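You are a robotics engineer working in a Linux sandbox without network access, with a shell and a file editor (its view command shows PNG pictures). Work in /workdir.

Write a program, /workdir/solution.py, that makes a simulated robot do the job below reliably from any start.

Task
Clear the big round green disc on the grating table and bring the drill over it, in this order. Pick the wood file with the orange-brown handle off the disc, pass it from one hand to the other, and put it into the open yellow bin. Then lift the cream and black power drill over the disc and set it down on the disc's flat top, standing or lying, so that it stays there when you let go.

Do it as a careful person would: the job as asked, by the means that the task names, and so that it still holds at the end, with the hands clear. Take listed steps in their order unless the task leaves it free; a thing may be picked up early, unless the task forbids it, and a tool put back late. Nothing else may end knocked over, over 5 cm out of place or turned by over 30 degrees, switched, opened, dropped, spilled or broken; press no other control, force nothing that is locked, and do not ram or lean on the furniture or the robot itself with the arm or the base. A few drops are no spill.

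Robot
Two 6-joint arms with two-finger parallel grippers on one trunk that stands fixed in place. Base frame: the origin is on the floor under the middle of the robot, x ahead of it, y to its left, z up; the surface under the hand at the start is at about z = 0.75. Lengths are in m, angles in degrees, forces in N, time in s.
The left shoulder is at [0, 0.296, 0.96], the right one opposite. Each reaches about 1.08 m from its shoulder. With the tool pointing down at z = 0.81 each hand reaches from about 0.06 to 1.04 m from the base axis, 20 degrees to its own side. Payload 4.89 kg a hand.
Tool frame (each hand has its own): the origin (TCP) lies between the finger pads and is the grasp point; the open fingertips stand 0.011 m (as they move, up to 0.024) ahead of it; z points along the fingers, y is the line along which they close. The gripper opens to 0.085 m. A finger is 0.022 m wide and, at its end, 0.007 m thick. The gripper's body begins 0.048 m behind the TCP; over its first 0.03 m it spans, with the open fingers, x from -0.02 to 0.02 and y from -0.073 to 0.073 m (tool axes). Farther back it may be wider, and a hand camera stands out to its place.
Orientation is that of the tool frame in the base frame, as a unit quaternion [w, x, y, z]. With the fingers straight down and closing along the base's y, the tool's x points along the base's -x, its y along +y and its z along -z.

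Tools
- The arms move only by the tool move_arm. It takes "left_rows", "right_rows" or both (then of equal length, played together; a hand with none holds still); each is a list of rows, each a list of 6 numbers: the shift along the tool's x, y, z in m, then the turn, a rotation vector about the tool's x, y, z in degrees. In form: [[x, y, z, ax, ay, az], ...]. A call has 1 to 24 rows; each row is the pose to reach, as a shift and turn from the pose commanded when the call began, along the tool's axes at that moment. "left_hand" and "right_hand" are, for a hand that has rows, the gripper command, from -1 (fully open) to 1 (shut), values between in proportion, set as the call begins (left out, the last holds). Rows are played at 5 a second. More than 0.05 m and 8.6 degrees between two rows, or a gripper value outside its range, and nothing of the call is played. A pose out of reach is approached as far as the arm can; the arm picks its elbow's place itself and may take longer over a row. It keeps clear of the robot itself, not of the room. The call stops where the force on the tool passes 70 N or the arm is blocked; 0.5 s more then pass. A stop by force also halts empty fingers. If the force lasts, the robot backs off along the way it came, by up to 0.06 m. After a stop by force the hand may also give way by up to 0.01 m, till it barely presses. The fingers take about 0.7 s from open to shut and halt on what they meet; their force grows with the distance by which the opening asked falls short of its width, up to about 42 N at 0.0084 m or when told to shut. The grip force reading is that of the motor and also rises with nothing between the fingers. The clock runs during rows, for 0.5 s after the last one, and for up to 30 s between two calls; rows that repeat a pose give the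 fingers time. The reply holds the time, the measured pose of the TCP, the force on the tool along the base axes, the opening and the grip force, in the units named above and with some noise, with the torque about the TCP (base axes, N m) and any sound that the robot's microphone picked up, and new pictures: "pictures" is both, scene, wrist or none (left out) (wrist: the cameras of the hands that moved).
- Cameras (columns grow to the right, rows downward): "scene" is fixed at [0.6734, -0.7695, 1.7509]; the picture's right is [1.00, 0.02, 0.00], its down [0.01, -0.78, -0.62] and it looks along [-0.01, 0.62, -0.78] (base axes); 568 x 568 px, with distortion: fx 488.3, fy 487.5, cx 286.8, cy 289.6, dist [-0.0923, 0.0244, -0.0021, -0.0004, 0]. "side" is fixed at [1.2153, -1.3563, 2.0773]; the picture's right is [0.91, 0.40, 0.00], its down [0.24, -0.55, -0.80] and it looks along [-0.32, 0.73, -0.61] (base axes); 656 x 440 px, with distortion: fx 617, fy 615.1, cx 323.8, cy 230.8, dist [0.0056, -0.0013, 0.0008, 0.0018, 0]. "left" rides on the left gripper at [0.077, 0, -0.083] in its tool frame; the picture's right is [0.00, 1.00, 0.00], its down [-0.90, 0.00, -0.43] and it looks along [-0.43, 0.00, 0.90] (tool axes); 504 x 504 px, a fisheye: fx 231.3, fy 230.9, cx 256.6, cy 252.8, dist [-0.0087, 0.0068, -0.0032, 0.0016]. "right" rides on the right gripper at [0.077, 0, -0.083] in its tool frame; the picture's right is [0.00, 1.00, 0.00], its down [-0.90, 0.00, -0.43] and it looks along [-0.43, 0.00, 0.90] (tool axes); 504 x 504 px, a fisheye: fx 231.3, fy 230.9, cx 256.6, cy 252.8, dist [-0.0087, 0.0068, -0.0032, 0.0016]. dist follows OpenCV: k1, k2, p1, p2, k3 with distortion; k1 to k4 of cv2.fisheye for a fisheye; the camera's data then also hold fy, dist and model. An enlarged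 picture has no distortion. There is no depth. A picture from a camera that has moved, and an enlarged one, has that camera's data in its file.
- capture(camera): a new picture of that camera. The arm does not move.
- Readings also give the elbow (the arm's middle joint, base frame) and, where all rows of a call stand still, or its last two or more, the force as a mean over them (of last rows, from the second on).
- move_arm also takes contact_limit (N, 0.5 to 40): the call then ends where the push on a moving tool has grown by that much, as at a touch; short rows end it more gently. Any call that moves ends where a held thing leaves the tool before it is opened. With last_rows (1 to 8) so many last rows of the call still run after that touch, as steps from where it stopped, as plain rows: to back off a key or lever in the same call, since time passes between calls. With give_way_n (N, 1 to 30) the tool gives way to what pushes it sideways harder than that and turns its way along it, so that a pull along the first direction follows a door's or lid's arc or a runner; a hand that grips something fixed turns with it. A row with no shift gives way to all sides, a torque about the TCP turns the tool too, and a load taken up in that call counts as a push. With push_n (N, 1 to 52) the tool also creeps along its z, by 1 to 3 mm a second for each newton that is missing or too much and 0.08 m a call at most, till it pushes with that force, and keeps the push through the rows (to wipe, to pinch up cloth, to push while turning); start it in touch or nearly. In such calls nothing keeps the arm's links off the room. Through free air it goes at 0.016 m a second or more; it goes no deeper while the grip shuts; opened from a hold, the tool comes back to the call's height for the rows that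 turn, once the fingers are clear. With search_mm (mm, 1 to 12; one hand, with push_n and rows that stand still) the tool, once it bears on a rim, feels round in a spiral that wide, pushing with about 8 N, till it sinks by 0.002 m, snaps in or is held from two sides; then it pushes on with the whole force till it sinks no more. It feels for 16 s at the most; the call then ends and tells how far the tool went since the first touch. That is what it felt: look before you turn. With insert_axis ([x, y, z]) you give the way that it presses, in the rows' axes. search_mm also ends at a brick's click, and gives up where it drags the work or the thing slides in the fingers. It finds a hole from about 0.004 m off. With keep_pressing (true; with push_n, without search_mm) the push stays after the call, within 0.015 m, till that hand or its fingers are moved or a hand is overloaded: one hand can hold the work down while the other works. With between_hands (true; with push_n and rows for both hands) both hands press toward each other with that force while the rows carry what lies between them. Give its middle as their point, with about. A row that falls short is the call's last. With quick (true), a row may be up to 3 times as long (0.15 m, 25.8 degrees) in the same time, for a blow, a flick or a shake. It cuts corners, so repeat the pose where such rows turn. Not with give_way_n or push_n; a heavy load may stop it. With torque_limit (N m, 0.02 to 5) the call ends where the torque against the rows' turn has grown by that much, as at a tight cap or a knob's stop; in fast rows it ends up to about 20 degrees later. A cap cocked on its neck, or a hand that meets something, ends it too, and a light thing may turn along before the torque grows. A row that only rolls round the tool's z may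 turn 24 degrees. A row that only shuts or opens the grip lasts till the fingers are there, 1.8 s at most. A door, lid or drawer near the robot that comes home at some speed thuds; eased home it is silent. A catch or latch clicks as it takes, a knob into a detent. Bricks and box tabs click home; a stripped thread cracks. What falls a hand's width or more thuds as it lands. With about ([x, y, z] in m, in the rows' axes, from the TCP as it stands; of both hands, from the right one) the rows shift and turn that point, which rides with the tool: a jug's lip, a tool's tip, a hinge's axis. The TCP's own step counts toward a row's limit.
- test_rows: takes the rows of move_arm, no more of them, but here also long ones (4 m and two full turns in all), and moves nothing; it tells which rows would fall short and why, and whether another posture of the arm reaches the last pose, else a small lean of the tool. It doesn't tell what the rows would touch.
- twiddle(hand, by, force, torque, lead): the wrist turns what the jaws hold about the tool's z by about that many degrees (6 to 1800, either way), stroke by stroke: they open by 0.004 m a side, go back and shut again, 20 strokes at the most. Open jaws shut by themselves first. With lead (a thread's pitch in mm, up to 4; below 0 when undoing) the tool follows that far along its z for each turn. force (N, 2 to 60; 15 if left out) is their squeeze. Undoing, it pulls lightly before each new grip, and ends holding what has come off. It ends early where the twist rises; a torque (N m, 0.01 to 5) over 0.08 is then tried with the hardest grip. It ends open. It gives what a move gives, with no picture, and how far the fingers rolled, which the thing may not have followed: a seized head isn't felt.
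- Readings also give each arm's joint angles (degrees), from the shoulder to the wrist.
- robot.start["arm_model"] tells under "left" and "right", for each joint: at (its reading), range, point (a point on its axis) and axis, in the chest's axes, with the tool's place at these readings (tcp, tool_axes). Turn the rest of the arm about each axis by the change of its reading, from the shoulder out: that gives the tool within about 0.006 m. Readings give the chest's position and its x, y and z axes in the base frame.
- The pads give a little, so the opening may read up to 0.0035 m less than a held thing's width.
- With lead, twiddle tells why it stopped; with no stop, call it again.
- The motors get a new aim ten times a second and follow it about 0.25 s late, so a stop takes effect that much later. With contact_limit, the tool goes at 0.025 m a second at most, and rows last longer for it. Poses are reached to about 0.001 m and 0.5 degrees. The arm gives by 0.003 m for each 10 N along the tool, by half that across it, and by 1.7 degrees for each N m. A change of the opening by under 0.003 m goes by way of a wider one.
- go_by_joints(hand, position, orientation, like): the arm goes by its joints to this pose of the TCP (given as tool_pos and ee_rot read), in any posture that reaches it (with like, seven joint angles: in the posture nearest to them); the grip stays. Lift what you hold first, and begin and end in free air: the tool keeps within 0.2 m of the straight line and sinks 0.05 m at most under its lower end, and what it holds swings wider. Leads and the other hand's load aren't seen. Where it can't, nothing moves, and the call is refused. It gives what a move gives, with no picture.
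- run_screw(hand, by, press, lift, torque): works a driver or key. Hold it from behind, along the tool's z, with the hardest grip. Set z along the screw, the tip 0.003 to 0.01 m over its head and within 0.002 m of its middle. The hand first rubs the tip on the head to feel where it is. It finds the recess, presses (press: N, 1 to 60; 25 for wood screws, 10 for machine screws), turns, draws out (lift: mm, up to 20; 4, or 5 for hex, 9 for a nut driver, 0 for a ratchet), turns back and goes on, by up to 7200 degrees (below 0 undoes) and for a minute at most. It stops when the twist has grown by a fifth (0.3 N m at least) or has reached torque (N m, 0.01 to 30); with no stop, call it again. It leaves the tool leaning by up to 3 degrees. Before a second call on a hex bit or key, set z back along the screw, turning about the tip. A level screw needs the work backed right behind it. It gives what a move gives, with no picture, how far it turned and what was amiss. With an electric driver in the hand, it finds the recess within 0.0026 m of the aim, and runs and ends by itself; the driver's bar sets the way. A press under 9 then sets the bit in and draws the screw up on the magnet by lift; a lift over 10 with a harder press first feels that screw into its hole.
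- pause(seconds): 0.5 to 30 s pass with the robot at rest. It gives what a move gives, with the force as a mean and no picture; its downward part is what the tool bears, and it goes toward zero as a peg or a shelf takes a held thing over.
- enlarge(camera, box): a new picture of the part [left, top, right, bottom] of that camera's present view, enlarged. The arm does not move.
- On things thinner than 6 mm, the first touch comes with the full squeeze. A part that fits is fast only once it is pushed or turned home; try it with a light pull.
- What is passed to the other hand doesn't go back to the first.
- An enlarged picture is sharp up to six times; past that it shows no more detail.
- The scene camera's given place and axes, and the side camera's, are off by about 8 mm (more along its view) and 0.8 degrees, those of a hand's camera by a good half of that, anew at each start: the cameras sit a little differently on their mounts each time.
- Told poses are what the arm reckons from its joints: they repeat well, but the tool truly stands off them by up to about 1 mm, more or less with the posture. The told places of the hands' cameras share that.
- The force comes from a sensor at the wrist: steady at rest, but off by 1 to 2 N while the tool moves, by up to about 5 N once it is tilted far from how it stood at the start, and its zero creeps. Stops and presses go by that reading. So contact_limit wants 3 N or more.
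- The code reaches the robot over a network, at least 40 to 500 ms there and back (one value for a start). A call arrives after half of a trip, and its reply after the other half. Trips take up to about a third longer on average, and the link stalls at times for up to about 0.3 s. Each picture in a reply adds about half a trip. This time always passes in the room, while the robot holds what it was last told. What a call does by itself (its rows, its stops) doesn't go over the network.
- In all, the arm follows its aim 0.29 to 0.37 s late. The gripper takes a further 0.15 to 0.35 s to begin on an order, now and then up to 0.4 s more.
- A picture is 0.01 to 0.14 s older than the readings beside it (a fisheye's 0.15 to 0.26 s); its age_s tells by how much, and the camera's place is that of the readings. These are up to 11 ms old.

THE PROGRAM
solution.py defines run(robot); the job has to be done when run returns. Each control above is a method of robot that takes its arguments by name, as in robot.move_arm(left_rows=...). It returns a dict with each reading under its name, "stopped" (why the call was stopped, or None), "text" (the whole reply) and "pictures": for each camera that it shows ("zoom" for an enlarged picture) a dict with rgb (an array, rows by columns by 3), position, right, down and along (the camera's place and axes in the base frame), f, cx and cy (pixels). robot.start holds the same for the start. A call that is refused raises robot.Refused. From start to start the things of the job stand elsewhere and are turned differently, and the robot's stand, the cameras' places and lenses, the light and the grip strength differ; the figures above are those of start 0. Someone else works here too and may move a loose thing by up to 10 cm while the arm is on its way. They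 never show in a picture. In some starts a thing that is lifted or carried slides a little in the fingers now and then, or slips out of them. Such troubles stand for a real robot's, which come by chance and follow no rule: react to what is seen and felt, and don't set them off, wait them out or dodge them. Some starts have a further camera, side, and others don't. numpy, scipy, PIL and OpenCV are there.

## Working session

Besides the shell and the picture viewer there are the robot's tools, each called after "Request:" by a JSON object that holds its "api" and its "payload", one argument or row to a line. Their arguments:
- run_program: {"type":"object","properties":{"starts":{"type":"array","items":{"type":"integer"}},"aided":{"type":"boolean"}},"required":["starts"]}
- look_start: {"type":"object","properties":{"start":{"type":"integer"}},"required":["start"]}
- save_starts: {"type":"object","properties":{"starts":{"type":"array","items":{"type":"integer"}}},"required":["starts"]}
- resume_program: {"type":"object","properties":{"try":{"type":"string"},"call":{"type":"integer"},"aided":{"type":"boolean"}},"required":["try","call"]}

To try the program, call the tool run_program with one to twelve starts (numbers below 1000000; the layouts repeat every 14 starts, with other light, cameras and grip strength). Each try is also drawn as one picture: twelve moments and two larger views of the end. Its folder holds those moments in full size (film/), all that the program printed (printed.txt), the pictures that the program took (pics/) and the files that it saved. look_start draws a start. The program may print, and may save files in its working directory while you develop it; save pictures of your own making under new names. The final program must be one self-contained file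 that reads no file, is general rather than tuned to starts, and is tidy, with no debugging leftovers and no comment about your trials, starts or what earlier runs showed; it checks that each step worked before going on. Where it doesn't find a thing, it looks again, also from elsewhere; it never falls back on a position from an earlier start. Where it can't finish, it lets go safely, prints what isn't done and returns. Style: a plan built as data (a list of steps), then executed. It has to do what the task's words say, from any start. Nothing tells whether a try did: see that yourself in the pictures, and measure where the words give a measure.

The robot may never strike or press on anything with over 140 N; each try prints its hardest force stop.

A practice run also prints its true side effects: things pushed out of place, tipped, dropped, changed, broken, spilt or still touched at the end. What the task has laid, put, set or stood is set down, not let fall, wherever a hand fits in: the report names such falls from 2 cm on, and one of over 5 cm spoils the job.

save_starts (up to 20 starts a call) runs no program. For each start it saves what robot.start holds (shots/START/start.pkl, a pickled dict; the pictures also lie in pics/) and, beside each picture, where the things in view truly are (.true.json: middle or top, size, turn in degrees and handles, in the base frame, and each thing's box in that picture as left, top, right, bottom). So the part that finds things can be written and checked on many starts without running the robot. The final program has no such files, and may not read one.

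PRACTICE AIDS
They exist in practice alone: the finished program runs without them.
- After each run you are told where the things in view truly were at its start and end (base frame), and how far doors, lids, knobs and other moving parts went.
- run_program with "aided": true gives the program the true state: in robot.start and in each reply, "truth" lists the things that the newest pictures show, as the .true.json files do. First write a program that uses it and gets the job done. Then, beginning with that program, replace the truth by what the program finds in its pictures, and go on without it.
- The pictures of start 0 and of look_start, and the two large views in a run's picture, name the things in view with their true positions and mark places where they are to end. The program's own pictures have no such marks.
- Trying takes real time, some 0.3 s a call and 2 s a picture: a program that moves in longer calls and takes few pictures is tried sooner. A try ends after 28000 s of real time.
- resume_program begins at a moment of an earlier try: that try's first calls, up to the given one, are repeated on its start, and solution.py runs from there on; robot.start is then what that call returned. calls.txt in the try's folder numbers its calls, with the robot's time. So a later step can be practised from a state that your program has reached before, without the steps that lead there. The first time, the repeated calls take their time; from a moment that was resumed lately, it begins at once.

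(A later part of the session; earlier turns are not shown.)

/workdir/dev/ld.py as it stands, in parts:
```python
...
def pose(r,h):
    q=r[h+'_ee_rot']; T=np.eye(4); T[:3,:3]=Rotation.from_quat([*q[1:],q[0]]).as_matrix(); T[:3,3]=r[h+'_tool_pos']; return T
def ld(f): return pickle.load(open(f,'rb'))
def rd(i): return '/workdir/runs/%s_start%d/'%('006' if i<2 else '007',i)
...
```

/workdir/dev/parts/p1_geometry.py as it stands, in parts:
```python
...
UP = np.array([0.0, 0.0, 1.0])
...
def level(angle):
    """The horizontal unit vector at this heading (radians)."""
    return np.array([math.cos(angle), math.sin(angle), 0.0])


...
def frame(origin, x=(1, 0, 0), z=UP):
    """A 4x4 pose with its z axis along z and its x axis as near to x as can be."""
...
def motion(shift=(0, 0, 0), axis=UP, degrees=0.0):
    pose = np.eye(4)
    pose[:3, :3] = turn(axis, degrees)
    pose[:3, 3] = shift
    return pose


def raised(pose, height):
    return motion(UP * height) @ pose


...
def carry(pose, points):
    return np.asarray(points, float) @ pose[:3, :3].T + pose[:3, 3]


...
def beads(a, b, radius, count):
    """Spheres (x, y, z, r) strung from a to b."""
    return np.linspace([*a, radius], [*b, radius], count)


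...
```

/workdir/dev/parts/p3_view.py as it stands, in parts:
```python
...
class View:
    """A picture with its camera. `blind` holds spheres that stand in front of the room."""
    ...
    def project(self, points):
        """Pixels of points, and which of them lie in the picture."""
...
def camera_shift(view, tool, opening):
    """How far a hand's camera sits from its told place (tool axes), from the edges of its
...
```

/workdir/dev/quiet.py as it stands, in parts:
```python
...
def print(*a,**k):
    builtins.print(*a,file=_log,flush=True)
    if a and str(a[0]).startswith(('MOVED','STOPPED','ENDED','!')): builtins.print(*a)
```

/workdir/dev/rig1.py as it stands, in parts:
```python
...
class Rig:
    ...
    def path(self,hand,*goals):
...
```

```bash
cd /workdir; cat dev/ld.py dev/rig1.py dev/cam0.py dev/quiet.py dev/e4.py; cat dev/m.py; nproc; free -g
```

```text
import pickle,glob,json,sys,os,time
for f in sorted(glob.glob('/workdir/dev/parts/p[0-5]*.py')): exec(open(f).read())
np.set_printoptions(precision=4,suppress=True,linewidth=170)
def pose(r,h):
    q=r[h+'_ee_rot']; T=np.eye(4); T[:3,:3]=Rotation.from_quat([*q[1:],q[0]]).as_matrix(); T[:3,3]=r[h+'_tool_pos']; return T
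def ld(f): return pickle.load(open(f,'rb'))
def rd(i): return '/workdir/runs/%s_start%d/'%('006' if i<2 else '007',i)
def bgr(v): return np.ascontiguousarray(np.clip(v.rgb,0,255).astype(np.uint8)[:,:,::-1])
def mont(ims,nc,out='/workdir/dev/m1.png'):
    ims=list(ims)
    while len(ims)%nc: ims.append(ims[0]*0)
    cv2.imwrite(out,np.vstack([np.hstack(ims[i:i+nc]) for i in range(0,len(ims),nc)]))
import pickle,json
np.set_printoptions(precision=4,suppress=True,linewidth=150)
class Rig:
    def __init__(self, robot):
        self.robot, self.now = robot, robot.start
        chest=np.array(robot.start['chest position'])
        self.arms={h:Arm(robot.start['arm_model'][h],chest) for h in ('left','right')} if 'arm_model' in robot.start else None
        self.n=0
    def pose(self, hand):
        w, x, y, z = self.now[hand + "_ee_rot"]
        pose = np.eye(4)
        pose[:3, :3] = Rotation.from_quat([x, y, z, w]).as_matrix()
        pose[:3, 3] = self.now[hand + "_tool_pos"]
        return pose
    def play(self, paths, speed=1.0, **options):
        effort = {}
        for hand, path in paths.items():
            steps = np.array([gap(a, b) for a, b in zip(path, path[1:])]) / (0.04, 7.0)
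            effort[hand] = np.r_[0, np.cumsum(steps.max(1) + 1e-6)]
        total = max(e[-1] for e in effort.values()) / speed
        calls = max(1, math.ceil(total / 20))
        count = math.ceil(total / calls) + 2
        pace = np.minimum(1, np.minimum(np.arange(1, count + 1), np.arange(count, 0, -1)) / 3)
        for call in range(calls):
            share = (call + np.cumsum(pace) / pace.sum()) / calls
            rows = {}
            for hand, path in paths.items():
                local = np.linalg.inv(self.pose(hand)) @ path
                at = np.clip(share,0,1) * effort[hand][-1]
                shifts = [np.interp(at, effort[hand], local[:, i, 3]) for i in range(3)]
                turns = Slerp(effort[hand], Rotation.from_matrix(local[:, :3, :3]))(at)
                rows[hand + "_rows"] = np.column_stack([*shifts, turns.as_rotvec(degrees=True)]).tolist()
            self.now = self.robot.move_arm(**rows, **options)
            extra=[l for l in self.now['text'].split('\n') if not any(l.startswith(p) for p in ('clock','left_','right_','chest','left joints allow','right joints allow','truth'))]
            if extra: print('   >>',self.now['clock'],extra)
            if self.now["stopped"]:
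                return self.now["stopped"]
    def path(self,hand,*goals):
        out=[self.pose(hand)[None]]
        for g in goals:
            best=None
            for lw in (False,True):
                p=sweep(out[-1][-1],g,lw); j,e,_=self.arms[hand].posture(p)
                if np.abs(np.diff(j[:,5])).max()<90: best=p; break
            if e.min()<3: print('  low ease',hand,e.min(),j[e.argmin()])
            out.append(p[1:])
        return np.concatenate(out)
    def go(self,hand,*goals,**kw): return self.play({hand:self.path(hand,*goals)},**kw)
    def grip(self,hand,opening,n=4):
        self.now=self.robot.move_arm(**{hand+'_rows':[[0]*6]*n,hand+'_hand':float(np.clip(1-2*opening/0.085,-1,1))})
    def say(self,tag,h):
        r=self.now; print(tag,r['clock'],h,r[h+'_tool_pos'],'F',r[h+'_contact_force'],'T',r[h+'_torque'],'w',r[h+'_grip_width'],r[h+'_grip_force'])
    def keep(s,tag,c,r):
        pickle.dump(dict(c=c,truth=r.get('truth'),last={k:v for k,v in s.now.items() if k not in('pictures',)}),open(tag+'.pkl','wb')); cv2.imwrite(tag+'.png',c['rgb'][:,:,::-1])
        s.T={t['name']:t for t in r.get('truth',[])}
    def shot(s,cam,tag):
        r=s.robot.capture(camera=cam); c=r['pictures'][cam]; s.keep(tag,c,r); return c
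    def zoom(s,cam,box,tag):
        r=s.robot.enlarge(camera=cam,box=[int(b) for b in box]); c=r['pictures']['zoom']; s.keep(tag,c,r); return c
    def zoom_at(s,cam,c,P,half,tag):
        u,v=project(c,P)[0]; H,W=c['rgb'].shape[:2]
        u=min(max(u,half),W-half); v=min(max(v,half),H-half)
        return s.zoom(cam,[u-half,v-half,u+half,v+half],tag)
def project(c,P):
    P=np.atleast_2d(P)-np.asarray(c['position']); x=P@np.asarray(c['right']); y=P@np.asarray(c['down']); z=P@np.asarray(c['along'])
    k=c.get('dist'); 
    if c.get('model')=='fisheye':
        r=np.hypot(x,y)+1e-12; t=np.arctan2(r,z); s=t*(1+k[0]*t**2+k[1]*t**4+k[2]*t**6+k[3]*t**8)/r; a,b=x*s,y*s
    else:
        a,b=x/z,y/z
        if k is not None:
            r2=a*a+b*b; s=1+k[0]*r2+k[1]*r2**2+k[4]*r2**3
            a,b=a*s+2*k[2]*a*b+k[3]*(r2+2*a*a), b*s+k[2]*(r2+2*b*b)+2*k[3]*a*b
    return np.column_stack([c['f']*a+c['cx'],c.get('fy',c['f'])*b+c['cy']])
def rays(c,uv):
    uv=np.atleast_2d(np.asarray(uv,float)); a=(uv[:,0]-c['cx'])/c['f']; b=(uv[:,1]-c['cy'])/c.get('fy',c['f']); k=c.get('dist')
    if c.get('model')=='fisheye':
        r=np.hypot(a,b)+1e-12; t=r.copy()
        for _ in range(6): t=r/(1+k[0]*t**2+k[1]*t**4+k[2]*t**6+k[3]*t**8)
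        d=np.column_stack([a/r*np.sin(t),b/r*np.sin(t),np.cos(t)])
    else:
        if k is not None:
            q=cv2.undistortPoints(np.column_stack([a,b]).reshape(-1,1,2),np.eye(3),np.asarray(k,float)).reshape(-1,2); a,b=q[:,0],q[:,1]
        d=np.column_stack([a,b,np.ones_like(a)]); d/=np.linalg.norm(d,axis=1)[:,None]
    return d@np.array([c['right'],c['down'],c['along']])
import builtins
_log=open('log.txt','w')
def print(*a,**k):
    builtins.print(*a,file=_log,flush=True)
    if a and str(a[0]).startswith(('MOVED','STOPPED','ENDED','!')): builtins.print(*a)
class Done(Exception): pass
def run(robot):
    try: main(robot)
    except Done as e: print('ENDED',e)
def main(robot):
    g=Rig(robot); T={t['name']:t for t in robot.start['truth']}; sc=robot.start['pictures']['scene']
    def tr(tag):
        for n in ('wood file','parts bin','power drill'):
            if n in g.T:
                a,b=T[n],g.T[n]
                if n not in held and np.linalg.norm(np.subtract(a['centre'],b['centre']))>0.004: print('MOVED',tag,g.now['clock'],n,a['centre'],a['yaw'],'->',b['centre'],b['yaw'],b['tilt'])
                T[n]=b
    def look(h,tag,P=None,half=120):
        c=g.shot(h,tag); tr(tag)
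        if P is not None: g.zoom_at(h,c,P,half,tag+'_z')
        return c
    def chk(stop,tag,h):
        if stop and 'as much as was asked' not in stop:
            g.say('STOPPED '+tag,h); g.now=robot.pause(seconds=1.5); g.shot(h,'stop_hand'); a=dict(g.T); g.shot('scene','stop_scene'); a.update(g.T); print([(n,a[n]['centre'],a[n]['yaw'],a[n]['tilt']) for n in ('wood file','power drill') if n in a]); raise Done(tag)
    held=set()
    DOWN=lambda x,y,z:frame((x,y,z),x=(-1,0,0),z=-UP)
    g.play({'right':g.path('right',DOWN(0.62,-0.4,1.32)),'left':g.path('left',DOWN(0.62,0.2,1.27))})
    look('right','survey_r'); look('left','survey_l'); g.zoom('right',[130,200,380,450],'fingers_r')
    top=np.array(T['green disc top']['top'])
    for it in range(3):
        F=T['wood file']; u=level(math.radians(F['yaw']))
        butt=np.array([*F['centre'][:2],top[2]+0.0168])-u*0.1225
        file=frame(butt,x=u)@motion(axis=(0,1,0),degrees=3.4)
        P=carry(file,(0.05,0,0)); P[2]=top[2]+0.026
        best=None
        for sgn in (1,-1):
          for pitch in (0,10,-10,20,-20):
            for roll in (0,12,-12):
                G=frame(P,x=u*sgn,z=-UP)@motion(axis=(1,0,0),degrees=roll)@motion(axis=(0,1,0),degrees=pitch)
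                j,e,_=g.arms['right'].posture(np.array([G,backed(G,0.09)])); sc_=min(e.min(),18)-abs(pitch)*0.3-abs(roll)*0.5+sgn*3
                if best is None or sc_>best[0]: best=(sc_,G,sgn,pitch,roll)
        G=best[1]
        g.go('right',backed(G,0.09)); look('right','file_pre',carry(file,(0.1,0,0)),170)
        if np.linalg.norm(np.subtract(F['centre'],T['wood file']['centre']))<0.003: break
    print('grasp',best[2:])
    g.grip('right',0.055); g.go('right',backed(G,0.02)); look('right','file_near')
    g.go('right',raised(G,-0.012),speed=0.1,contact_limit=5)
    g.go('right',raised(g.pose('right'),0.005)); g.grip('right',0); g.say('shut','right')
    hold=np.linalg.inv(g.pose('right'))@file; held.add('wood file')
    if g.now['right_grip_width']<0.02: raise Done('missed')
    chk(g.go('right',raised(g.pose('right'),0.08),speed=0.6),'lift','right'); look('right','file_lift')
    def slid(tag,h,hold):
        if 'wood file' in g.T: print('  slide',tag,(np.linalg.inv(g.pose(h))@np.r_[g.T['wood file']['centre'],1])[:3]-carry(hold,(0.1225,0,0)),g.now[h+'_grip_width'])
    slid('lift','right',hold)
    best=None; spot=top+unit([0.06-top[0],0.42-top[1],0])*0.12+UP*0.14
    for yaw in range(0,360,15):
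      for side in (1,-1):
        for roll in (-45,-30,30,45):
            H=frame(spot,x=level(math.radians(yaw)))@motion(axis=(1,0,0),degrees=roll)@motion((-0.11,0,0))
            R=H@np.linalg.inv(hold); tk=frame((0.136,0,0),x=(-1,0,0),z=(0,side,0))@motion(axis=(0,1,0),degrees=-5)@motion((0,0,-0.008)); L=H@tk
            if L[2,2]>-0.3 or L[1,2]>-0.2: continue
            jr,er,sr=g.arms['right'].posture(R[None]); jl,el,sl=g.arms['left'].posture(np.array([L,backed(L,0.1)]))
            d=(np.linalg.norm(sr[0][:,None,:3]-sl[0][None,:,:3],axis=2)-sr[0][:,None,3]-sl[0][None,:,3]).min()
            s_=min(er.min(),el.min(),30)+min(d,0.12)*200-abs(jr[0,5]-g.now['right_joint angles'][6])*0.02
            if best is None or s_>best[0]: best=(s_,R,L,H,tk,yaw,side,roll,er,el,d)
    print('hand',best[5:]); R,L,H,tk=best[1:5]
    chk(g.play({'right':g.path('right',R),'left':g.path('left',backed(L,0.12))},speed=0.7),'present','right')
    look('right','pass_r'); slid('present','right',hold); look('left','pass_l',carry(H,(0.1,0,0)),140); g.zoom('left',[130,200,380,450],'fingers_l')
    g.grip('left',0.04); chk(g.go('left',L,speed=0.5),'take','left'); look('left','pass_at')
    g.grip('left',0,6); g.say('shut','left')
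    if g.now['left_grip_width']<0.002: raise Done('missed pass')
    g.grip('right',0.06); g.go('right',backed(g.pose('right'),0.12)); hold=np.linalg.inv(tk)
    look('left','held_l'); g.zoom('left',[100,60,420,380],'held_l_z'); slid('passed','left',hold)
    def inbin(Bp,k,slope,shift,h):
        X=Bp@motion((-0.0017*k,0,0),UP,90+30.2*k)@motion((-shift,0,0))@motion(axis=(0,1,0),degrees=slope)@motion(axis=(1,0,0),degrees=k*0.7*slope+90*np.sign(hold[2,1])*-1*0+rr)@motion((-0.1225,0,0))
        return raised(X,0.756+0.009+h-carry(X,(0.245,0,0))[2])@np.linalg.inv(hold)
    rr=90*np.sign(-tk[1,2]); first=True
    for it in range(3):
        B=T['parts bin']; Bp=motion([*B['centre'][:2],0.75],UP,B['yaw']); best=None
        for k in (1,-1):
            K=np.array([inbin(Bp,k,*a) for a in [(10,0.03,0.2),(20,0.035,0.10),(20,0.003,0.06),(18,0,0.003),(4,0,0.002)]])
            j,e,_=g.arms['left'].posture(K); s_=min(e.min(),40)-(100 if np.abs(np.diff(j[:,5])).max()>90 else 0)
            if best is None or s_>best[0]: best=(s_,K,k,e)
        K=best[1]
        if first:
            via=raised(K[0],1.13-K[0][2,3]); chk(g.play({'right':g.path('right',DOWN(0.55,-0.4,1.25)),'left':g.path('left',via)},speed=0.7),'carry','left'); look('left','bin_high',Bp[:3,3]+UP*0.06,130); slid('carried','left',hold); first=False
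        chk(g.go('left',K[0],speed=0.7),'hover','left'); look('left','bin_hover'); slid('hover','left',hold)
        if np.linalg.norm(np.subtract(B['centre'],T['parts bin']['centre']))<0.003: break
    print('bin',best[2:]); held.add('parts bin')
    st=g.go('left',*K[1:4],speed=0.4,contact_limit=4); chk(st,'insert','left'); g.say('in','left'); look('left','bin_in'); slid('in','left',hold)
    if not st: st=g.go('left',K[4],speed=0.2,contact_limit=4); chk(st,'flatten','left'); g.say('flat','left')
    look('left','bin_flat'); print(g.T.get('wood file'),g.T.get('parts bin'))
    g.grip('left',0.024); g.go('left',backed(g.pose('left'),0.08),speed=0.4); g.go('left',raised(g.pose('left'),0.15)); look('left','bin_done',Bp[:3,3],120); print(g.T.get('wood file'),g.T.get('parts bin'))
    g.grip('right',0.085); g.go('left',DOWN(0.42,0.5,1.25)); first=True
    for it in range(3):
        Dt=T['power drill']; D=np.array(Dt['centre']); f=level(math.radians(Dt['yaw']))
        for t in (30,33,36,39,42,45):
            z=-f*math.sin(math.radians(t))-UP*math.cos(math.radians(t)); G=frame((0,0,0),x=-f,z=z)
            G[:3,3]=D+f*0.0215+UP*(0.9405-D[2])-carry(G,(0.011,0,0.0194))
            j,e,_=g.arms['right'].posture(np.array([G,raised(G,0.03)]))
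            if j[:,2].min()>15: break
        if first: g.go('right',raised(backed(G,0.17),0.1)); look('right','drill_far',D+f*0.03+UP*0.04,100); first=False
        g.go('right',backed(G,0.10)); look('right','drill_pre',D+f*0.03+UP*0.06,130)
        if np.linalg.norm(D-T['power drill']['centre'])<0.003: break
    print('drill tilt',t,G[:3,3])
    g.go('right',backed(G,0.03)); g.go('right',G,speed=0.2,contact_limit=4); look('right','drill_at'); g.grip('right',0,6); g.say('shut','right'); held.add('power drill')
    d0=carry(np.linalg.inv(g.pose('right')),D)
    def dsl(tag):
        look('right',tag); d=g.T.get('power drill'); print('  dslide',tag,carry(np.linalg.inv(g.pose('right')),d['centre'])-d0,d['tilt'],g.now['right_grip_width'])
    chk(g.go('right',raised(g.pose('right'),0.02),speed=0.2),'dlift','right'); dsl('drill_lift')
    q=g.pose('right'); inw=unit([0.06-q[0,3],-0.42-q[1,3],0]); hi=motion(inw*0.10+UP*0.275)@q
    chk(g.go('right',hi,speed=0.5),'dhigh','right'); dsl('drill_high')
    over=hi.copy(); over[:3,:3]=turn(UP,-28)@hi[:3,:3]; over[:2,3]=top[:2]+[0.0,0.02]
    chk(g.go('right',over,speed=0.5),'dover','right'); dsl('drill_over')
    chk(g.go('right',raised(over,-0.05),speed=0.1,contact_limit=12),'ddown','right'); g.say('down','right'); g.go('right',raised(g.pose('right'),-0.003)); g.say('down','right'); dsl('drill_down')
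    g.grip('right',0.085,6); g.go('right',backed(g.pose('right'),0.12)); look('right','drill_end'); print(g.T.get('power drill'))
import sys,cv2,numpy as np
out=sys.argv[1]; nc=int(sys.argv[2]); S=int(sys.argv[3]); ims=[]
for f in sys.argv[4:]:
    im=cv2.imread(f); k=S/max(im.shape[:2]); im=cv2.resize(im,None,fx=k,fy=k,interpolation=cv2.INTER_AREA if k<1 else cv2.INTER_CUBIC)[:S,:S]
    o=np.zeros((S,S,3),np.uint8); o[:im.shape[0],:im.shape[1]]=im
    cv2.putText(o,f.split('/')[-1][:-4],(3,14),0,0.5,(0,255,255),1); ims.append(o)
while len(ims)%nc: ims.append(ims[0]*0)
cv2.imwrite(out,np.vstack([np.hstack(ims[i:i+nc]) for i in range(0,len(ims),nc)]))
2
               total        used        free      shared  buff/cache   available
Mem:               3           0           3           0           0           3
Swap:              0           0           0
```

```bash
cd /workdir; python3 dev/m.py dev/m1.png 4 400 runs/007_start{2,4,5,7}/survey_r.png runs/007_start{2,4,5,7}/survey_l.png runs/007_start{2,4,5,7}/file_pre.png; python3 dev/m.py dev/m2.png 4 400 runs/007_start{2,4,8,7}/pass_l.png runs/007_start{2,4,8,7}/bin_high.png runs/007_start{2,4,8,7}/drill_pre.png; ls runs/007_start2 | head -80
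```

```text
bin_done.pkl
bin_done.png
bin_done_z.pkl
bin_done_z.png
bin_flat.pkl
bin_flat.png
bin_high.pkl
bin_high.png
bin_high_z.pkl
bin_high_z.png
bin_hover.pkl
bin_hover.png
bin_in.pkl
bin_in.png
calls.txt
drill_at.pkl
drill_at.png
drill_down.pkl
drill_down.png
drill_end.pkl
drill_end.png
drill_far.pkl
drill_far.png
drill_far_z.pkl
drill_far_z.png
drill_high.pkl
drill_high.png
drill_lift.pkl
drill_lift.png
drill_over.pkl
drill_over.png
drill_pre.pkl
drill_pre.png
drill_pre_z.pkl
drill_pre_z.png
file_lift.pkl
file_lift.png
file_near.pkl
file_near.png
file_pre.pkl
file_pre.png
file_pre_z.pkl
file_pre_z.png
film
film.png
fingers_l.pkl
fingers_l.png
fingers_r.pkl
fingers_r.png
held_l.pkl
held_l.png
held_l_z.pkl
held_l_z.png
log.txt
pass_at.pkl
pass_at.png
pass_l.pkl
pass_l.png
pass_l_z.pkl
pass_l_z.png
pass_r.pkl
pass_r.png
pics
printed.txt
solution.py
survey_l.pkl
survey_l.png
survey_r.pkl
survey_r.png
```

View /workdir/dev/m1.png

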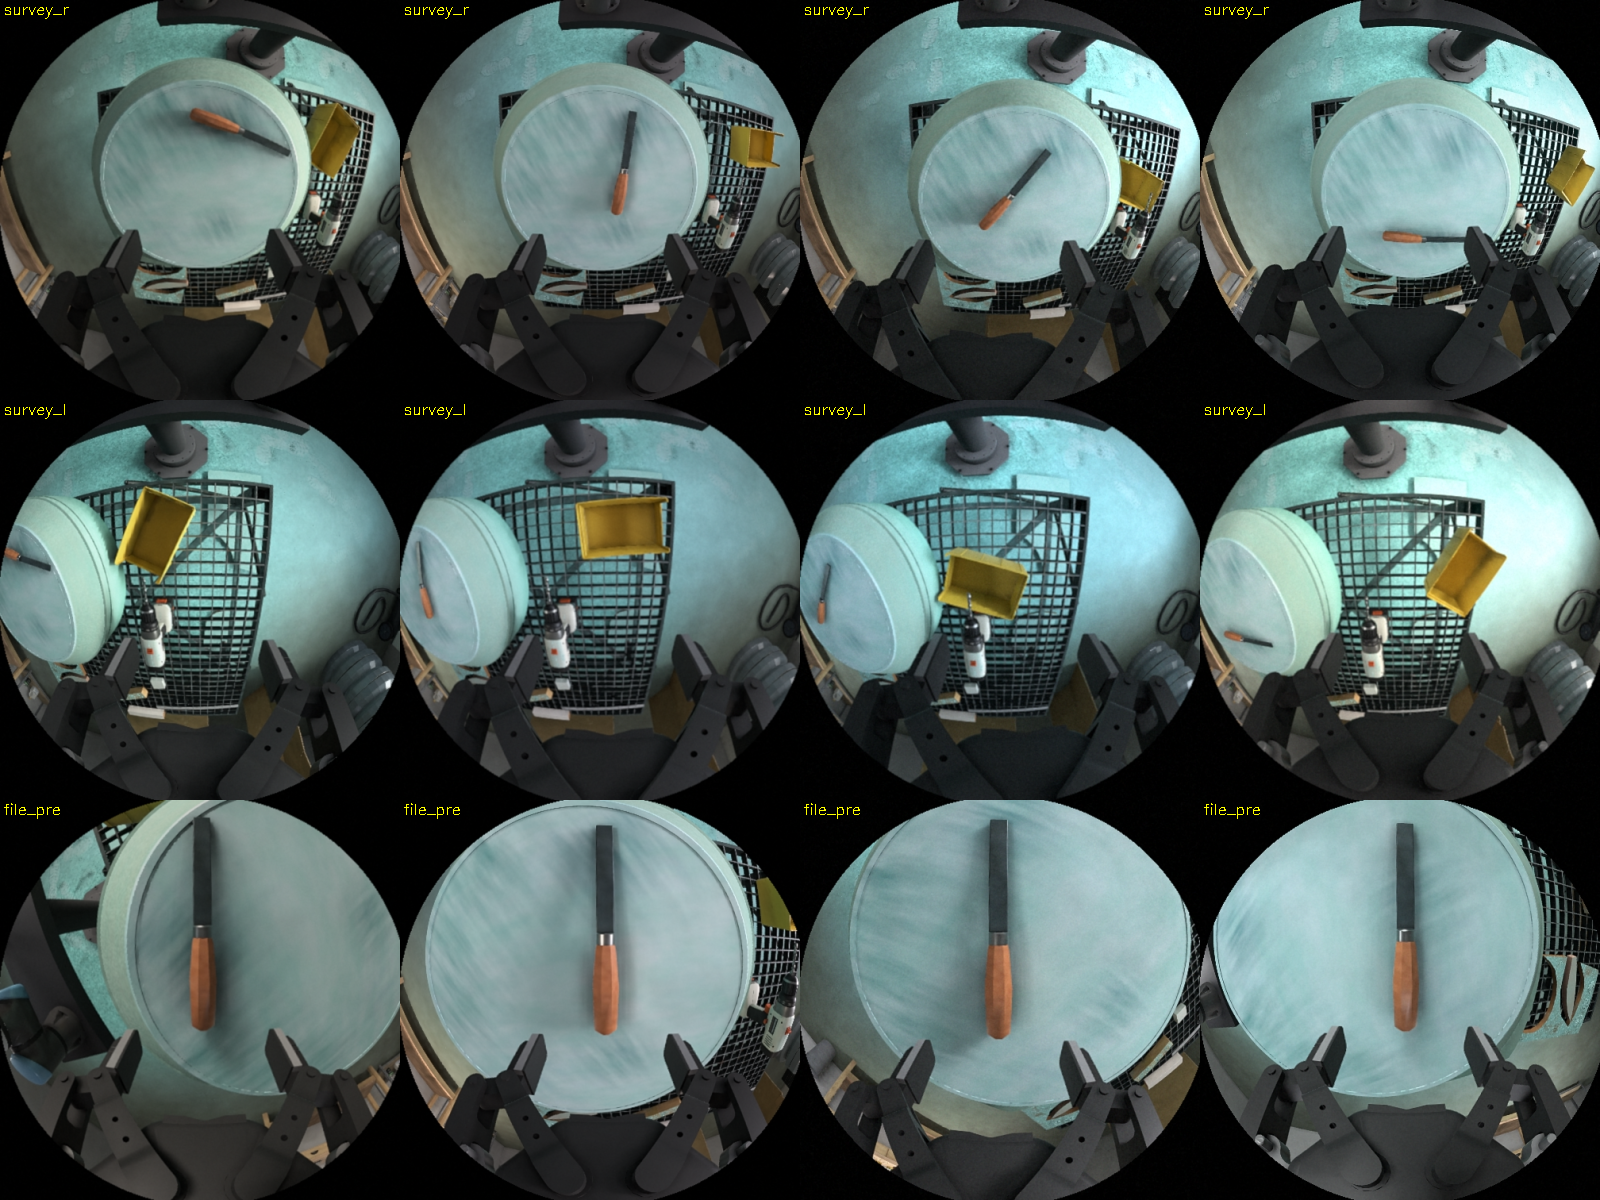

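View /workdir/dev/m2.png

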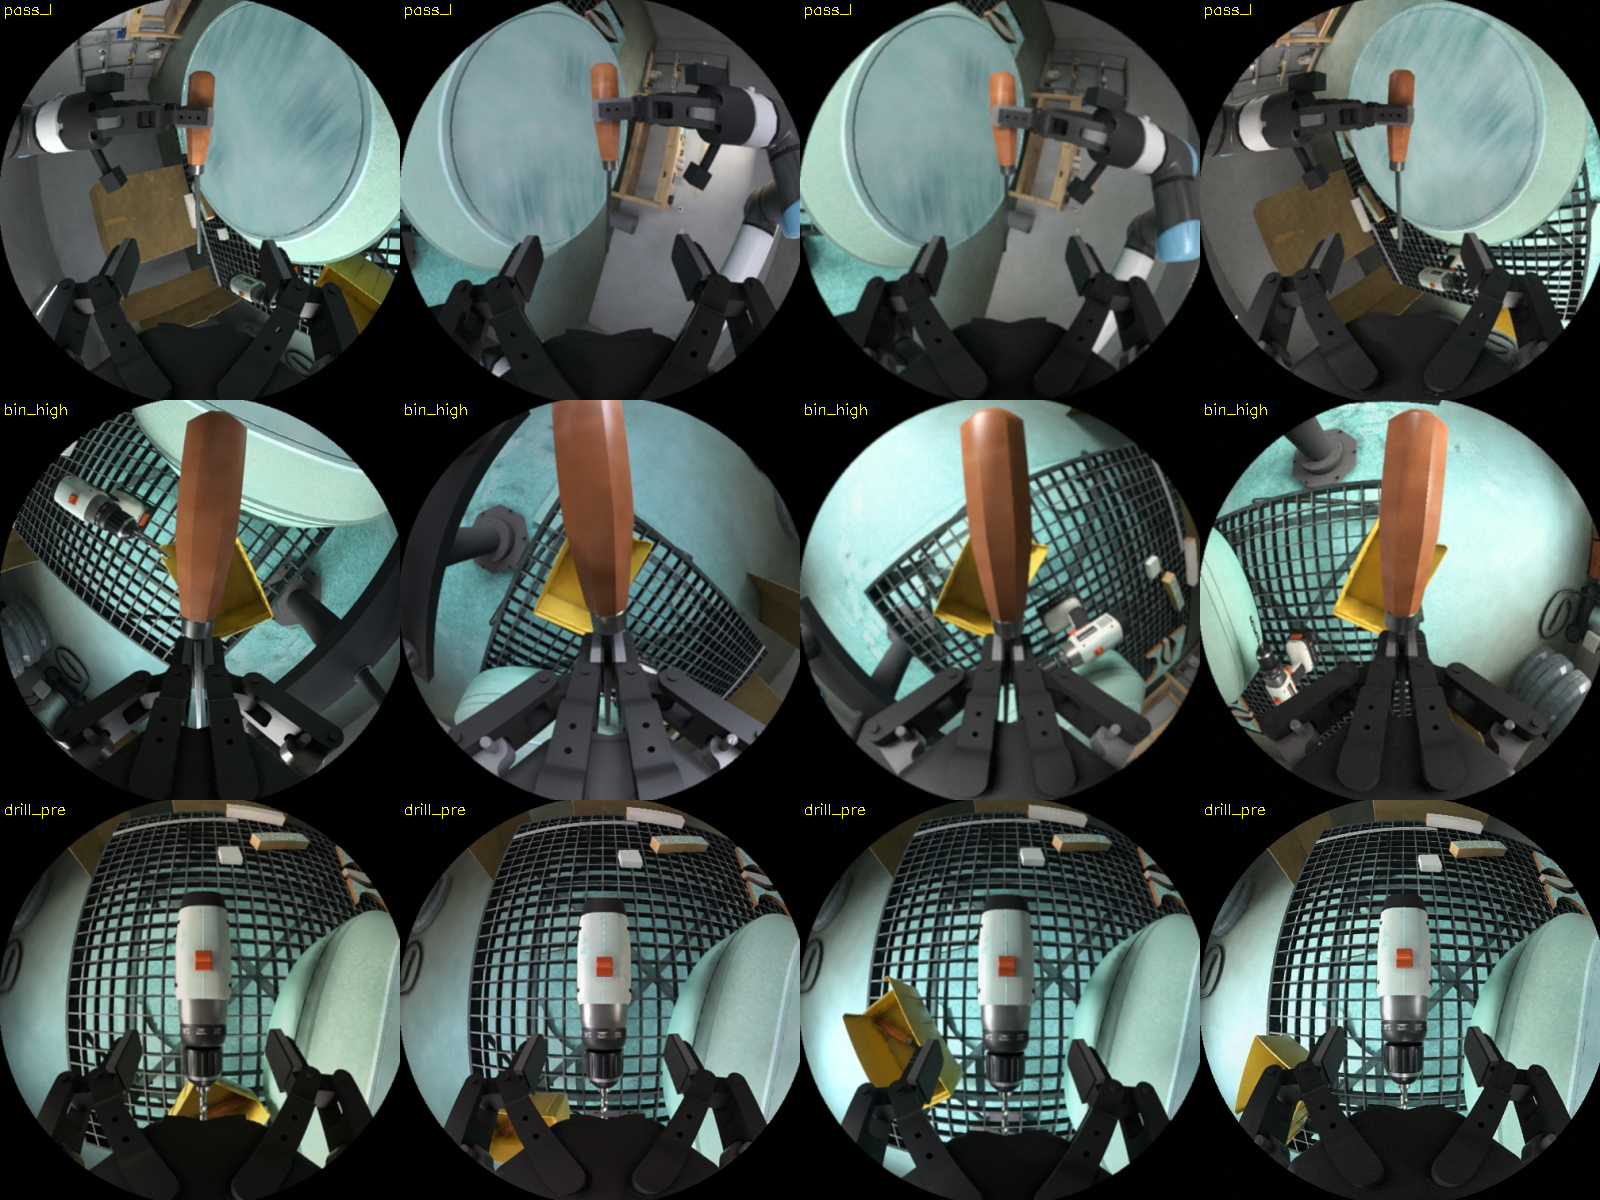

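```bash
cd /workdir; cat > dev/t5.py <<'EOF'
exec(open('/workdir/dev/ld.py').read())
d=ld(rd(2)+'file_pre.pkl'); print(d['truth']); print({k:v for k,v in d['c'].items() if k!='rgb'}); print(d['last'].keys())
for i in range(20):
    s=ld('/workdir/shots/%d/start.pkl'%i); T={}
    for f in glob.glob('/workdir/shots/%d/pics/*.true.json'%i):
        j=json.load(open(f)); j=j if isinstance(j,list) else j.get('things',j)
        for t in j: T[t['name']]=t
    print(i,T['green disc top']['top'],[ (T[n]['centre'],T[n]['yaw']) for n in ('wood file','parts bin','power drill') if n in T])
print([(n,t.get('centre',t.get('top')),t.get('size')) for n,t in T.items()])
EOF
python3 dev/t5.py
```

```text
[{'name': 'wood file', 'centre': [0.575, -0.309, 1.012], 'size': [0.245, 0.03, 0.03], 'yaw': 70.0, 'tilt': 4, 'foot_top_z': [0.995, 1.029]}, {'name': 'parts bin', 'centre': [0.578, 0.063, 0.812], 'size': [0.15, 0.235, 0.125], 'yaw': 64.0, 'tilt': 0, 'foot_top_z': [0.75, 0.875], 'handles': [[0.681, 0.012, 0.815]]}, {'name': 'power drill', 'centre': [0.888, 0.058, 0.888], 'size': [0.152, 0.07, 0.183], 'yaw': 180.0, 'tilt': 180, 'foot_top_z': [0.797, 0.98], 'handles': [[0.892, 0.058, 0.86]]}, {'name': 'green disc top', 'top': [0.714, -0.406, 0.997], 'size': [0.32, 0.32], 'yaw': 0.0}, {'name': 'round green disc', 'centre': [0.715, -0.406, 0.888], 'size': [0.673, 0.672, 0.218], 'yaw': 0.0, 'tilt': 0, 'foot_top_z': [0.779, 0.997]}, {'name': 'drill chuck', 'centre': [0.763, 0.058, 0.948], 'moves': 'turns', 'axis': [-1.0, 0.0, 0.0], 'pivot': [0.78, 0.058, 0.948], 'now': 0.0, 'shut_open': [0.0, 360.0]}, {'name': 'drill torque collar', 'centre': [0.801, 0.058, 0.948], 'handles': [[0.8, 0.058, 0.948]], 'moves': 'turns', 'axis': [-1.0, 0.0, 0.0], 'pivot': [0.81, 0.058, 0.948], 'now': 240.0, 'shut_open':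 [0.0, 240.0]}, {'name': 'drill speed switch', 'centre': [0.872, 0.058, 0.982], 'handles': [[0.872, 0.058, 0.986]], 'moves': 'slides', 'axis': [-1.0, 0.0, 0.0], 'now': 0.0, 'shut_open': [0.0, 0.012]}]
{'position': array([ 0.5762, -0.3062,  1.1966]), 'right': array([ 0.9398, -0.3417, -0.0003]), 'down': array([-0.3086, -0.8493,  0.4283]), 'along': array([-0.1466, -0.4024, -0.9036]), 'f': 231.3, 'cx': 256.6, 'cy': 252.8, 'fy': 230.9, 'dist': array([-0.0087,  0.0068, -0.0032,  0.0016]), 'model': 'fisheye', 'age_s': 0.239}
dict_keys(['stopped', 'text', 'clock', 'left_tool_pos', 'left_ee_rot', 'left_contact_force', 'left_torque', 'left_grip_width', 'left_grip_force', 'left_joint angles', 'left_elbow', 'right_tool_pos', 'right_ee_rot', 'right_contact_force', 'right_torque', 'right_grip_width', 'right_grip_force', 'right_joint angles', 'right_elbow', "right joints allow a turn about the tool's z of", 'chest position', 'chest axes', 'truth'])
0 [0.714, -0.406, 0.997] [([0.855, -0.33, 1.012], 89.0), ([0.598, 0.239, 0.812], -24.0), ([0.888, 0.058, 0.888], 180.0)]
1 [0.764, -0.406, 0.997] [([0.716, -0.386, 1.012], 123.0), ([0.644, 0.217, 0.812], -179.0), ([0.938, 0.058, 0.888], 180.0)]
2 [0.714, -0.406, 0.997] [([0.575, -0.309, 1.012], 70.0), ([0.578, 0.063, 0.812], 64.0), ([0.888, 0.058, 0.888], 180.0)]
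3 [0.714, -0.406, 0.997] [([0.625, -0.285, 1.012], 75.0), ([0.845, 0.272, 0.812], 111.0), ([0.888, 0.058, 0.888], 180.0)]
4 [0.714, -0.406, 0.997] [([0.638, -0.351, 1.012], 172.0), ([0.564, 0.249, 0.812], -175.0), ([0.888, 0.058, 0.888], 180.0)]
5 [0.764, -0.356, 0.997] [([0.701, -0.372, 1.012], 141.0), ([0.738, 0.128, 0.812], -16.0), ([0.938, 0.108, 0.888], 180.0)]
6 [0.764, -0.456, 0.997] [([0.814, -0.579, 1.012], -97.0), ([0.744, 0.23, 0.812], 159.0), ([0.938, 0.008, 0.888], 180.0)]
7 [0.764, -0.356, 0.997] [([0.85, -0.334, 1.012], 83.0), ([0.69, 0.39, 0.812], -120.0), ([0.938, 0.108, 0.888], 180.0)]
8 [0.764, -0.456, 0.997] [([0.836, -0.489, 1.012], -159.0), ([0.805, 0.214, 0.812], 120.0), ([0.938, 0.008, 0.888], 180.0)]
9 [0.714, -0.406, 0.997] [([0.799, -0.48, 1.012], -3.0), ([0.569, 0.338, 0.812], -86.0), ([0.888, 0.058, 0.888], 180.0)]
10 [0.714, -0.406, 0.997] [([0.614, -0.538, 1.011], -156.0), ([0.519, 0.191, 0.812], -133.0), ([0.888, 0.058, 0.888], 180.0)]
11 [0.714, -0.406, 0.997] [([0.742, -0.276, 1.012], -137.0), ([0.649, 0.353, 0.812], 105.0), ([0.888, 0.058, 0.888], 180.0)]
12 [0.714, -0.406, 0.997] [([0.657, -0.297, 1.012], 97.0), ([0.652, 0.221, 0.812], -43.0), ([0.888, 0.058, 0.888], 180.0)]
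13 [0.714, -0.306, 0.997] [([0.758, -0.288, 1.012], 175.0), ([0.795, 0.375, 0.812], 63.0), ([0.888, 0.158, 0.888], 180.0)]
14 [0.714, -0.406, 0.997] [([0.855, -0.33, 1.012], 89.0), ([0.598, 0.239, 0.812], -24.0), ([0.888, 0.058, 0.888], 180.0)]
15 [0.764, -0.406, 0.997] [([0.716, -0.386, 1.012], 123.0), ([0.644, 0.217, 0.812], -179.0), ([0.938, 0.058, 0.888], 180.0)]
16 [0.714, -0.406, 0.997] [([0.575, -0.309, 1.012], 70.0), ([0.578, 0.063, 0.812], 64.0), ([0.888, 0.058, 0.888], 180.0)]
17 [0.714, -0.406, 0.997] [([0.625, -0.285, 1.012], 75.0), ([0.845, 0.272, 0.812], 111.0), ([0.888, 0.058, 0.888], 180.0)]
18 [0.714, -0.406, 0.997] [([0.638, -0.351, 1.012], 172.0), ([0.564, 0.249, 0.812], -175.0), ([0.888, 0.058, 0.888], 180.0)]
19 [0.764, -0.356, 0.997] [([0.701, -0.372, 1.012], 141.0), ([0.738, 0.128, 0.812], -16.0), ([0.938, 0.108, 0.888], 180.0)]
[('wood file', [0.701, -0.372, 1.012], [0.245, 0.03, 0.03]), ('parts bin', [0.738, 0.128, 0.812], [0.15, 0.235, 0.125]), ('power drill', [0.938, 0.108, 0.888], [0.152, 0.07, 0.183]), ('green disc top', [0.764, -0.356, 0.997], [0.32, 0.32]), ('drill chuck', [0.813, 0.108, 0.948], None)]
```

```bash
cd /workdir; cat > dev/parts/p4_things.py <<'EOF'


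# ---------------------------------------------------------------- the things of the job

TABLE, DISC_TOP = 0.75, 0.997
WARM, YELLOW, CREAM, BLACK, PLAIN = range(1, 6)


def block(low, high):
    return np.array([[x, y, z] for x in (low[0], high[0]) for y in (low[1], high[1])
                     for z in (low[2], high[2])])


def barrel(*rings, height=0.0, sides=8, tall=1.0):
    """Corners of a faceted body along x, from (x, half width) pairs."""
    angles = (np.arange(sides) + 0.5) * 2 * math.pi / sides
    ring = np.column_stack([0 * angles, np.cos(angles), tall * np.sin(angles)]) / math.cos(math.pi / sides)
    return np.vstack([ring * radius + (x, 0, height) for x, radius in rings])


class Thing:
    """A rigid thing: convex pieces with their colours, for the eye, and spheres, for clearance."""

    def __init__(self, name, pieces, spheres):
        self.name, self.spheres = name, np.vstack(spheres)
        self.colours = [colour for colour, _ in pieces]
        self.corners = np.vstack([corners for _, corners in pieces])
        ends = np.cumsum([0] + [len(corners) for _, corners in pieces])
        self.slices = [slice(a, b) for a, b in zip(ends, ends[1:])]
        self.middles = np.array([corners.mean(0) for _, corners in pieces])
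        self.centre = (self.corners.min(0) + self.corners.max(0)) / 2

    def lowest(self, pose):
        corners = carry(pose, self.corners)
        return corners[corners[:, 2].argmin()]

    def rested(self, pose, height):
        return raised(pose, height - self.lowest(pose)[2])


# The file: x from the butt to the tip, z across the blade's flats.
FILE_LENGTH = 0.245
FILE = Thing("file", [
    (WARM, barrel((0, 0.009), (0.008, 0.013), (0.03, 0.015), (0.07, 0.014), (0.105, 0.011))),
    (PLAIN, barrel((0.105, 0.008), (0.118, 0.008), sides=12)),
    (BLACK, block((0.118, -0.0085, -0.0025), (FILE_LENGTH, 0.0085, 0.0025))),
], [beads((0.014, 0, 0), (0.07, 0, 0), 0.0148, 5), beads((0.085, 0, 0), (0.10, 0, 0), 0.012, 2),
    beads((0.115, 0, 0), (FILE_LENGTH - 0.008, 0, 0), 0.008, 10)])

# The bin: on its base, y from the low front lip to the back wall.
BIN_WALLS = np.array([[(-0.075, -0.1175, 0), (-0.071, 0.1175, 0.125)],
                      [(0.071, -0.1175, 0), (0.075, 0.1175, 0.125)],
                      [(-0.075, 0.1125, 0), (0.075, 0.1175, 0.125)],
                      [(-0.075, 0.1025, 0.109), (0.075, 0.1175, 0.125)],
                      [(-0.075, -0.1175, 0), (0.075, -0.1125, 0.072)],
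                      [(-0.075, -0.1175, 0), (0.075, 0.1175, 0.006)]])
BIN = Thing("bin", [(YELLOW, block(*wall)) for wall in BIN_WALLS], [np.zeros((0, 4))])

# The drill: standing on its battery, x towards the bit.
DRILL_AXIS = 0.198
DRILL = Thing("drill", [
    (CREAM, barrel((-0.047, 0.026), (-0.02, 0.029), (0.035, 0.029), (0.055, 0.028),
                   height=DRILL_AXIS, sides=12, tall=1.1)),
    (BLACK, barrel((-0.076, 0.019), (-0.047, 0.026), height=DRILL_AXIS, sides=12, tall=1.1)),
    (PLAIN, barrel((0.055, 0.027), (0.078, 0.027), height=DRILL_AXIS, sides=12)),
    (BLACK, barrel((0.078, 0.025), (0.098, 0.025), height=DRILL_AXIS, sides=12)),
    (BLACK, barrel((0.098, 0.021), (0.135, 0.021), (0.147, 0.012), height=DRILL_AXIS, sides=12)),
    (WARM, block((0.007, -0.009, 0.229), (0.025, 0.009, 0.238))),
    (WARM, block((0.022, -0.008, 0.135), (0.04, 0.008, 0.16))),
    (BLACK, block((-0.028, -0.016, 0.075), (0.02, 0.016, 0.168))),
    (CREAM, np.vstack([block((-0.035, -0.035, 0.05), (0.07, 0.035, 0.062)),
                       block((-0.03, -0.025, 0.062), (0.055, 0.025, 0.075))])),
    (BLACK, block((-0.04, -0.037, 0), (0.075, 0.037, 0.05))),
], [beads((-0.047, 0, DRILL_AXIS), (0.07, 0, DRILL_AXIS), 0.031, 7),
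    beads((0.09, 0, DRILL_AXIS), (0.13, 0, DRILL_AXIS), 0.023, 3),
    beads((0.15, 0, DRILL_AXIS), (0.217, 0, DRILL_AXIS), 0.005, 8),
    beads((-0.005, 0, 0.08), (0, 0, 0.16), 0.024, 5),
    beads((-0.005, 0, 0.037), (0.042, 0, 0.037), 0.040, 3)])
EOF
cat > dev/t5.py <<'EOF'
exec(open('/workdir/dev/ld.py').read())
def truth_pose(T,n):
    t=T[n]
    if n=='wood file':
        u=level(math.radians(t['yaw'])); return frame(np.array([*t['centre'][:2],0.997+0.0168])-u*0.1225,x=u)@motion(axis=(0,1,0),degrees=3.4)
    return motion([*t['centre'][:2],0.75],UP,t['yaw'])
SH={}
def shift(i):
    if i not in SH:
        out=[]
        for tag in ('file_pre','survey_r'):
            d=ld(rd(i)+tag+'.pkl'); out.append(camera_shift(View(d['c']),pose(d['last'],'right'),0.085))
        SH[i]=out
    return SH[i]
if __name__=='__main__':
    for i in range(14): print(i,[None if s is None else (s*1000).round(1) for s in shift(i)])
    pickle.dump(SH,open('/workdir/dev/sh.pkl','wb'))
    def px(v,P):
        p,ok=v.project(P); p=p[ok].round().astype(int); return v.rgb[p[:,1],p[:,0]]
    for i in range(14):
        o=[]
        for tag,n,pts in (('file_pre','wood file',[(0.05,0,0.014),(0.18,0,0)]),('survey_l','parts bin',[(0,0,0.0),(0,0.11,0.125)]),('drill_pre','power drill',[(-0.02,0,0.23),(0.016,0,0.236),(-0.062,0,0.22),(0.066,0,0.225)])):
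            if not os.path.exists(rd(i)+tag+'.pkl'): continue
            d=ld(rd(i)+tag+'.pkl'); T={t['name']:t for t in d['truth']}; v=View(d['c'])
            o+=[px(v,carry(truth_pose(T,n),pts)).astype(int).tolist()]
            if tag=='file_pre': o+=[px(v,carry(truth_pose(T,n),[(0.1,0.05,0)])).astype(int).tolist()]
        print(i,o)
EOF
python3 dev/t5.py
```

```text
0 [array([ -0.9,   3.9, -10.7]), array([-18.3,  -5.4,  11.5])]
1 [array([-1.2, -2.7,  0.5]), array([-19.5, -10.9,  16.7])]
2 [array([-3.3,  0.3,  0.5]), array([-3.6,  0.7,  1.2])]
3 [array([ 1.1, -1.9,  2.8]), array([ 1.6, -2.8,  3.5])]
4 [array([ 2. , -0.4, -3.1]), array([-16.4,  -9. ,  15.7])]
5 [array([0.5, 5.4, 6.2]), None]
6 [array([-7.9,  1.4, -2.3]), None]
7 [array([-1.9, -0.3, -5.2]), array([-2.3, -0.9, -5.1])]
8 [array([-10. , -15.7,  11.8]), array([ 0.7, -0.6,  4.4])]
9 [array([-2.3,  6.3, -9. ]), array([-18.5,  -3.2,  10.9])]
10 [array([-4.7, -0.6,  2.3]), array([-4. , -0.4,  1.9])]
11 [None, array([-6.4, -3. ,  9.1])]
12 [array([-1.5,  1.5, -2.5]), array([-19.4,  -7.4,  17.2])]
13 [array([-3.9,  3. ,  0.9]), array([-4.5,  3. ,  0.6])]
0 [[[128, 85, 66], [57, 66, 69]], [[113, 142, 147]], [[95, 72, 21], [70, 55, 11]], [[165, 182, 174], [199, 94, 60], [27, 28, 29], [74, 76, 74]]]
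1 [[[121, 81, 56], [49, 58, 56]], [[121, 151, 150]], [[116, 81, 18], [194, 156, 47]], [[161, 176, 163], [162, 68, 36], [35, 37, 37], [69, 70, 68]]]
2 [[[116, 73, 52], [33, 39, 38]], [[94, 118, 115]], [[91, 70, 17], [163, 163, 109]], [[143, 152, 141], [143, 53, 24], [23, 23, 21], [73, 71, 65]]]
3 [[[119, 77, 57], [39, 47, 47]], [[119, 146, 150]], [[117, 83, 26], [131, 95, 24]]]
4 [[[145, 89, 63], [47, 54, 56]], [[118, 146, 145]], [[114, 85, 24], [206, 179, 85]], [[164, 184, 181], [156, 62, 34], [41, 39, 38], [79, 76, 75]]]
5 [[[161, 102, 70], [52, 65, 67]], [[110, 139, 139]], [[83, 69, 18], [96, 82, 28]], [[146, 162, 156], [150, 62, 34], [29, 28, 30], [67, 67, 63]]]
6 [[[148, 93, 66], [68, 75, 71]], [[127, 148, 141]], [[115, 82, 22], [196, 155, 57]], [[159, 166, 151], [146, 53, 27], [85, 86, 78], [74, 71, 67]]]
7 [[[160, 117, 96], [53, 62, 62]], [[167, 200, 202]], [[147, 103, 22], [226, 189, 72]], [[172, 204, 197], [193, 87, 48], [36, 38, 39], [90, 90, 89]]]
8 [[[112, 74, 53], [29, 39, 40]], [[69, 88, 88]], [[108, 79, 19], [151, 123, 46]], [[152, 172, 165], [136, 58, 31], [28, 29, 31], [75, 79, 76]]]
9 [[[255, 195, 136], [35, 45, 43]], [[201, 234, 228]], [[146, 103, 29], [153, 138, 62]], [[180, 196, 180], [122, 111, 96], [34, 34, 31], [79, 81, 75]]]
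10 [[[134, 85, 60], [34, 41, 41]], [[82, 101, 97]], [[157, 107, 26], [253, 209, 89]], [[160, 182, 171], [154, 60, 31], [39, 43, 38], [80, 79, 75]]]
11 [[[150, 104, 80], [38, 49, 52]], [[92, 113, 117]], [[105, 77, 22], [86, 62, 11]], [[182, 214, 213], [142, 60, 38], [186, 212, 211], [74, 78, 78]]]
12 [[[175, 125, 101], [64, 75, 77]], [[150, 186, 191]], [[113, 90, 29], [139, 145, 105]]]
13 [[[207, 138, 100], [60, 71, 77]], [[182, 219, 222]], [[85, 70, 22], [119, 98, 40]], [[255, 255, 255], [255, 140, 89], [62, 62, 64], [131, 131, 129]]]
```

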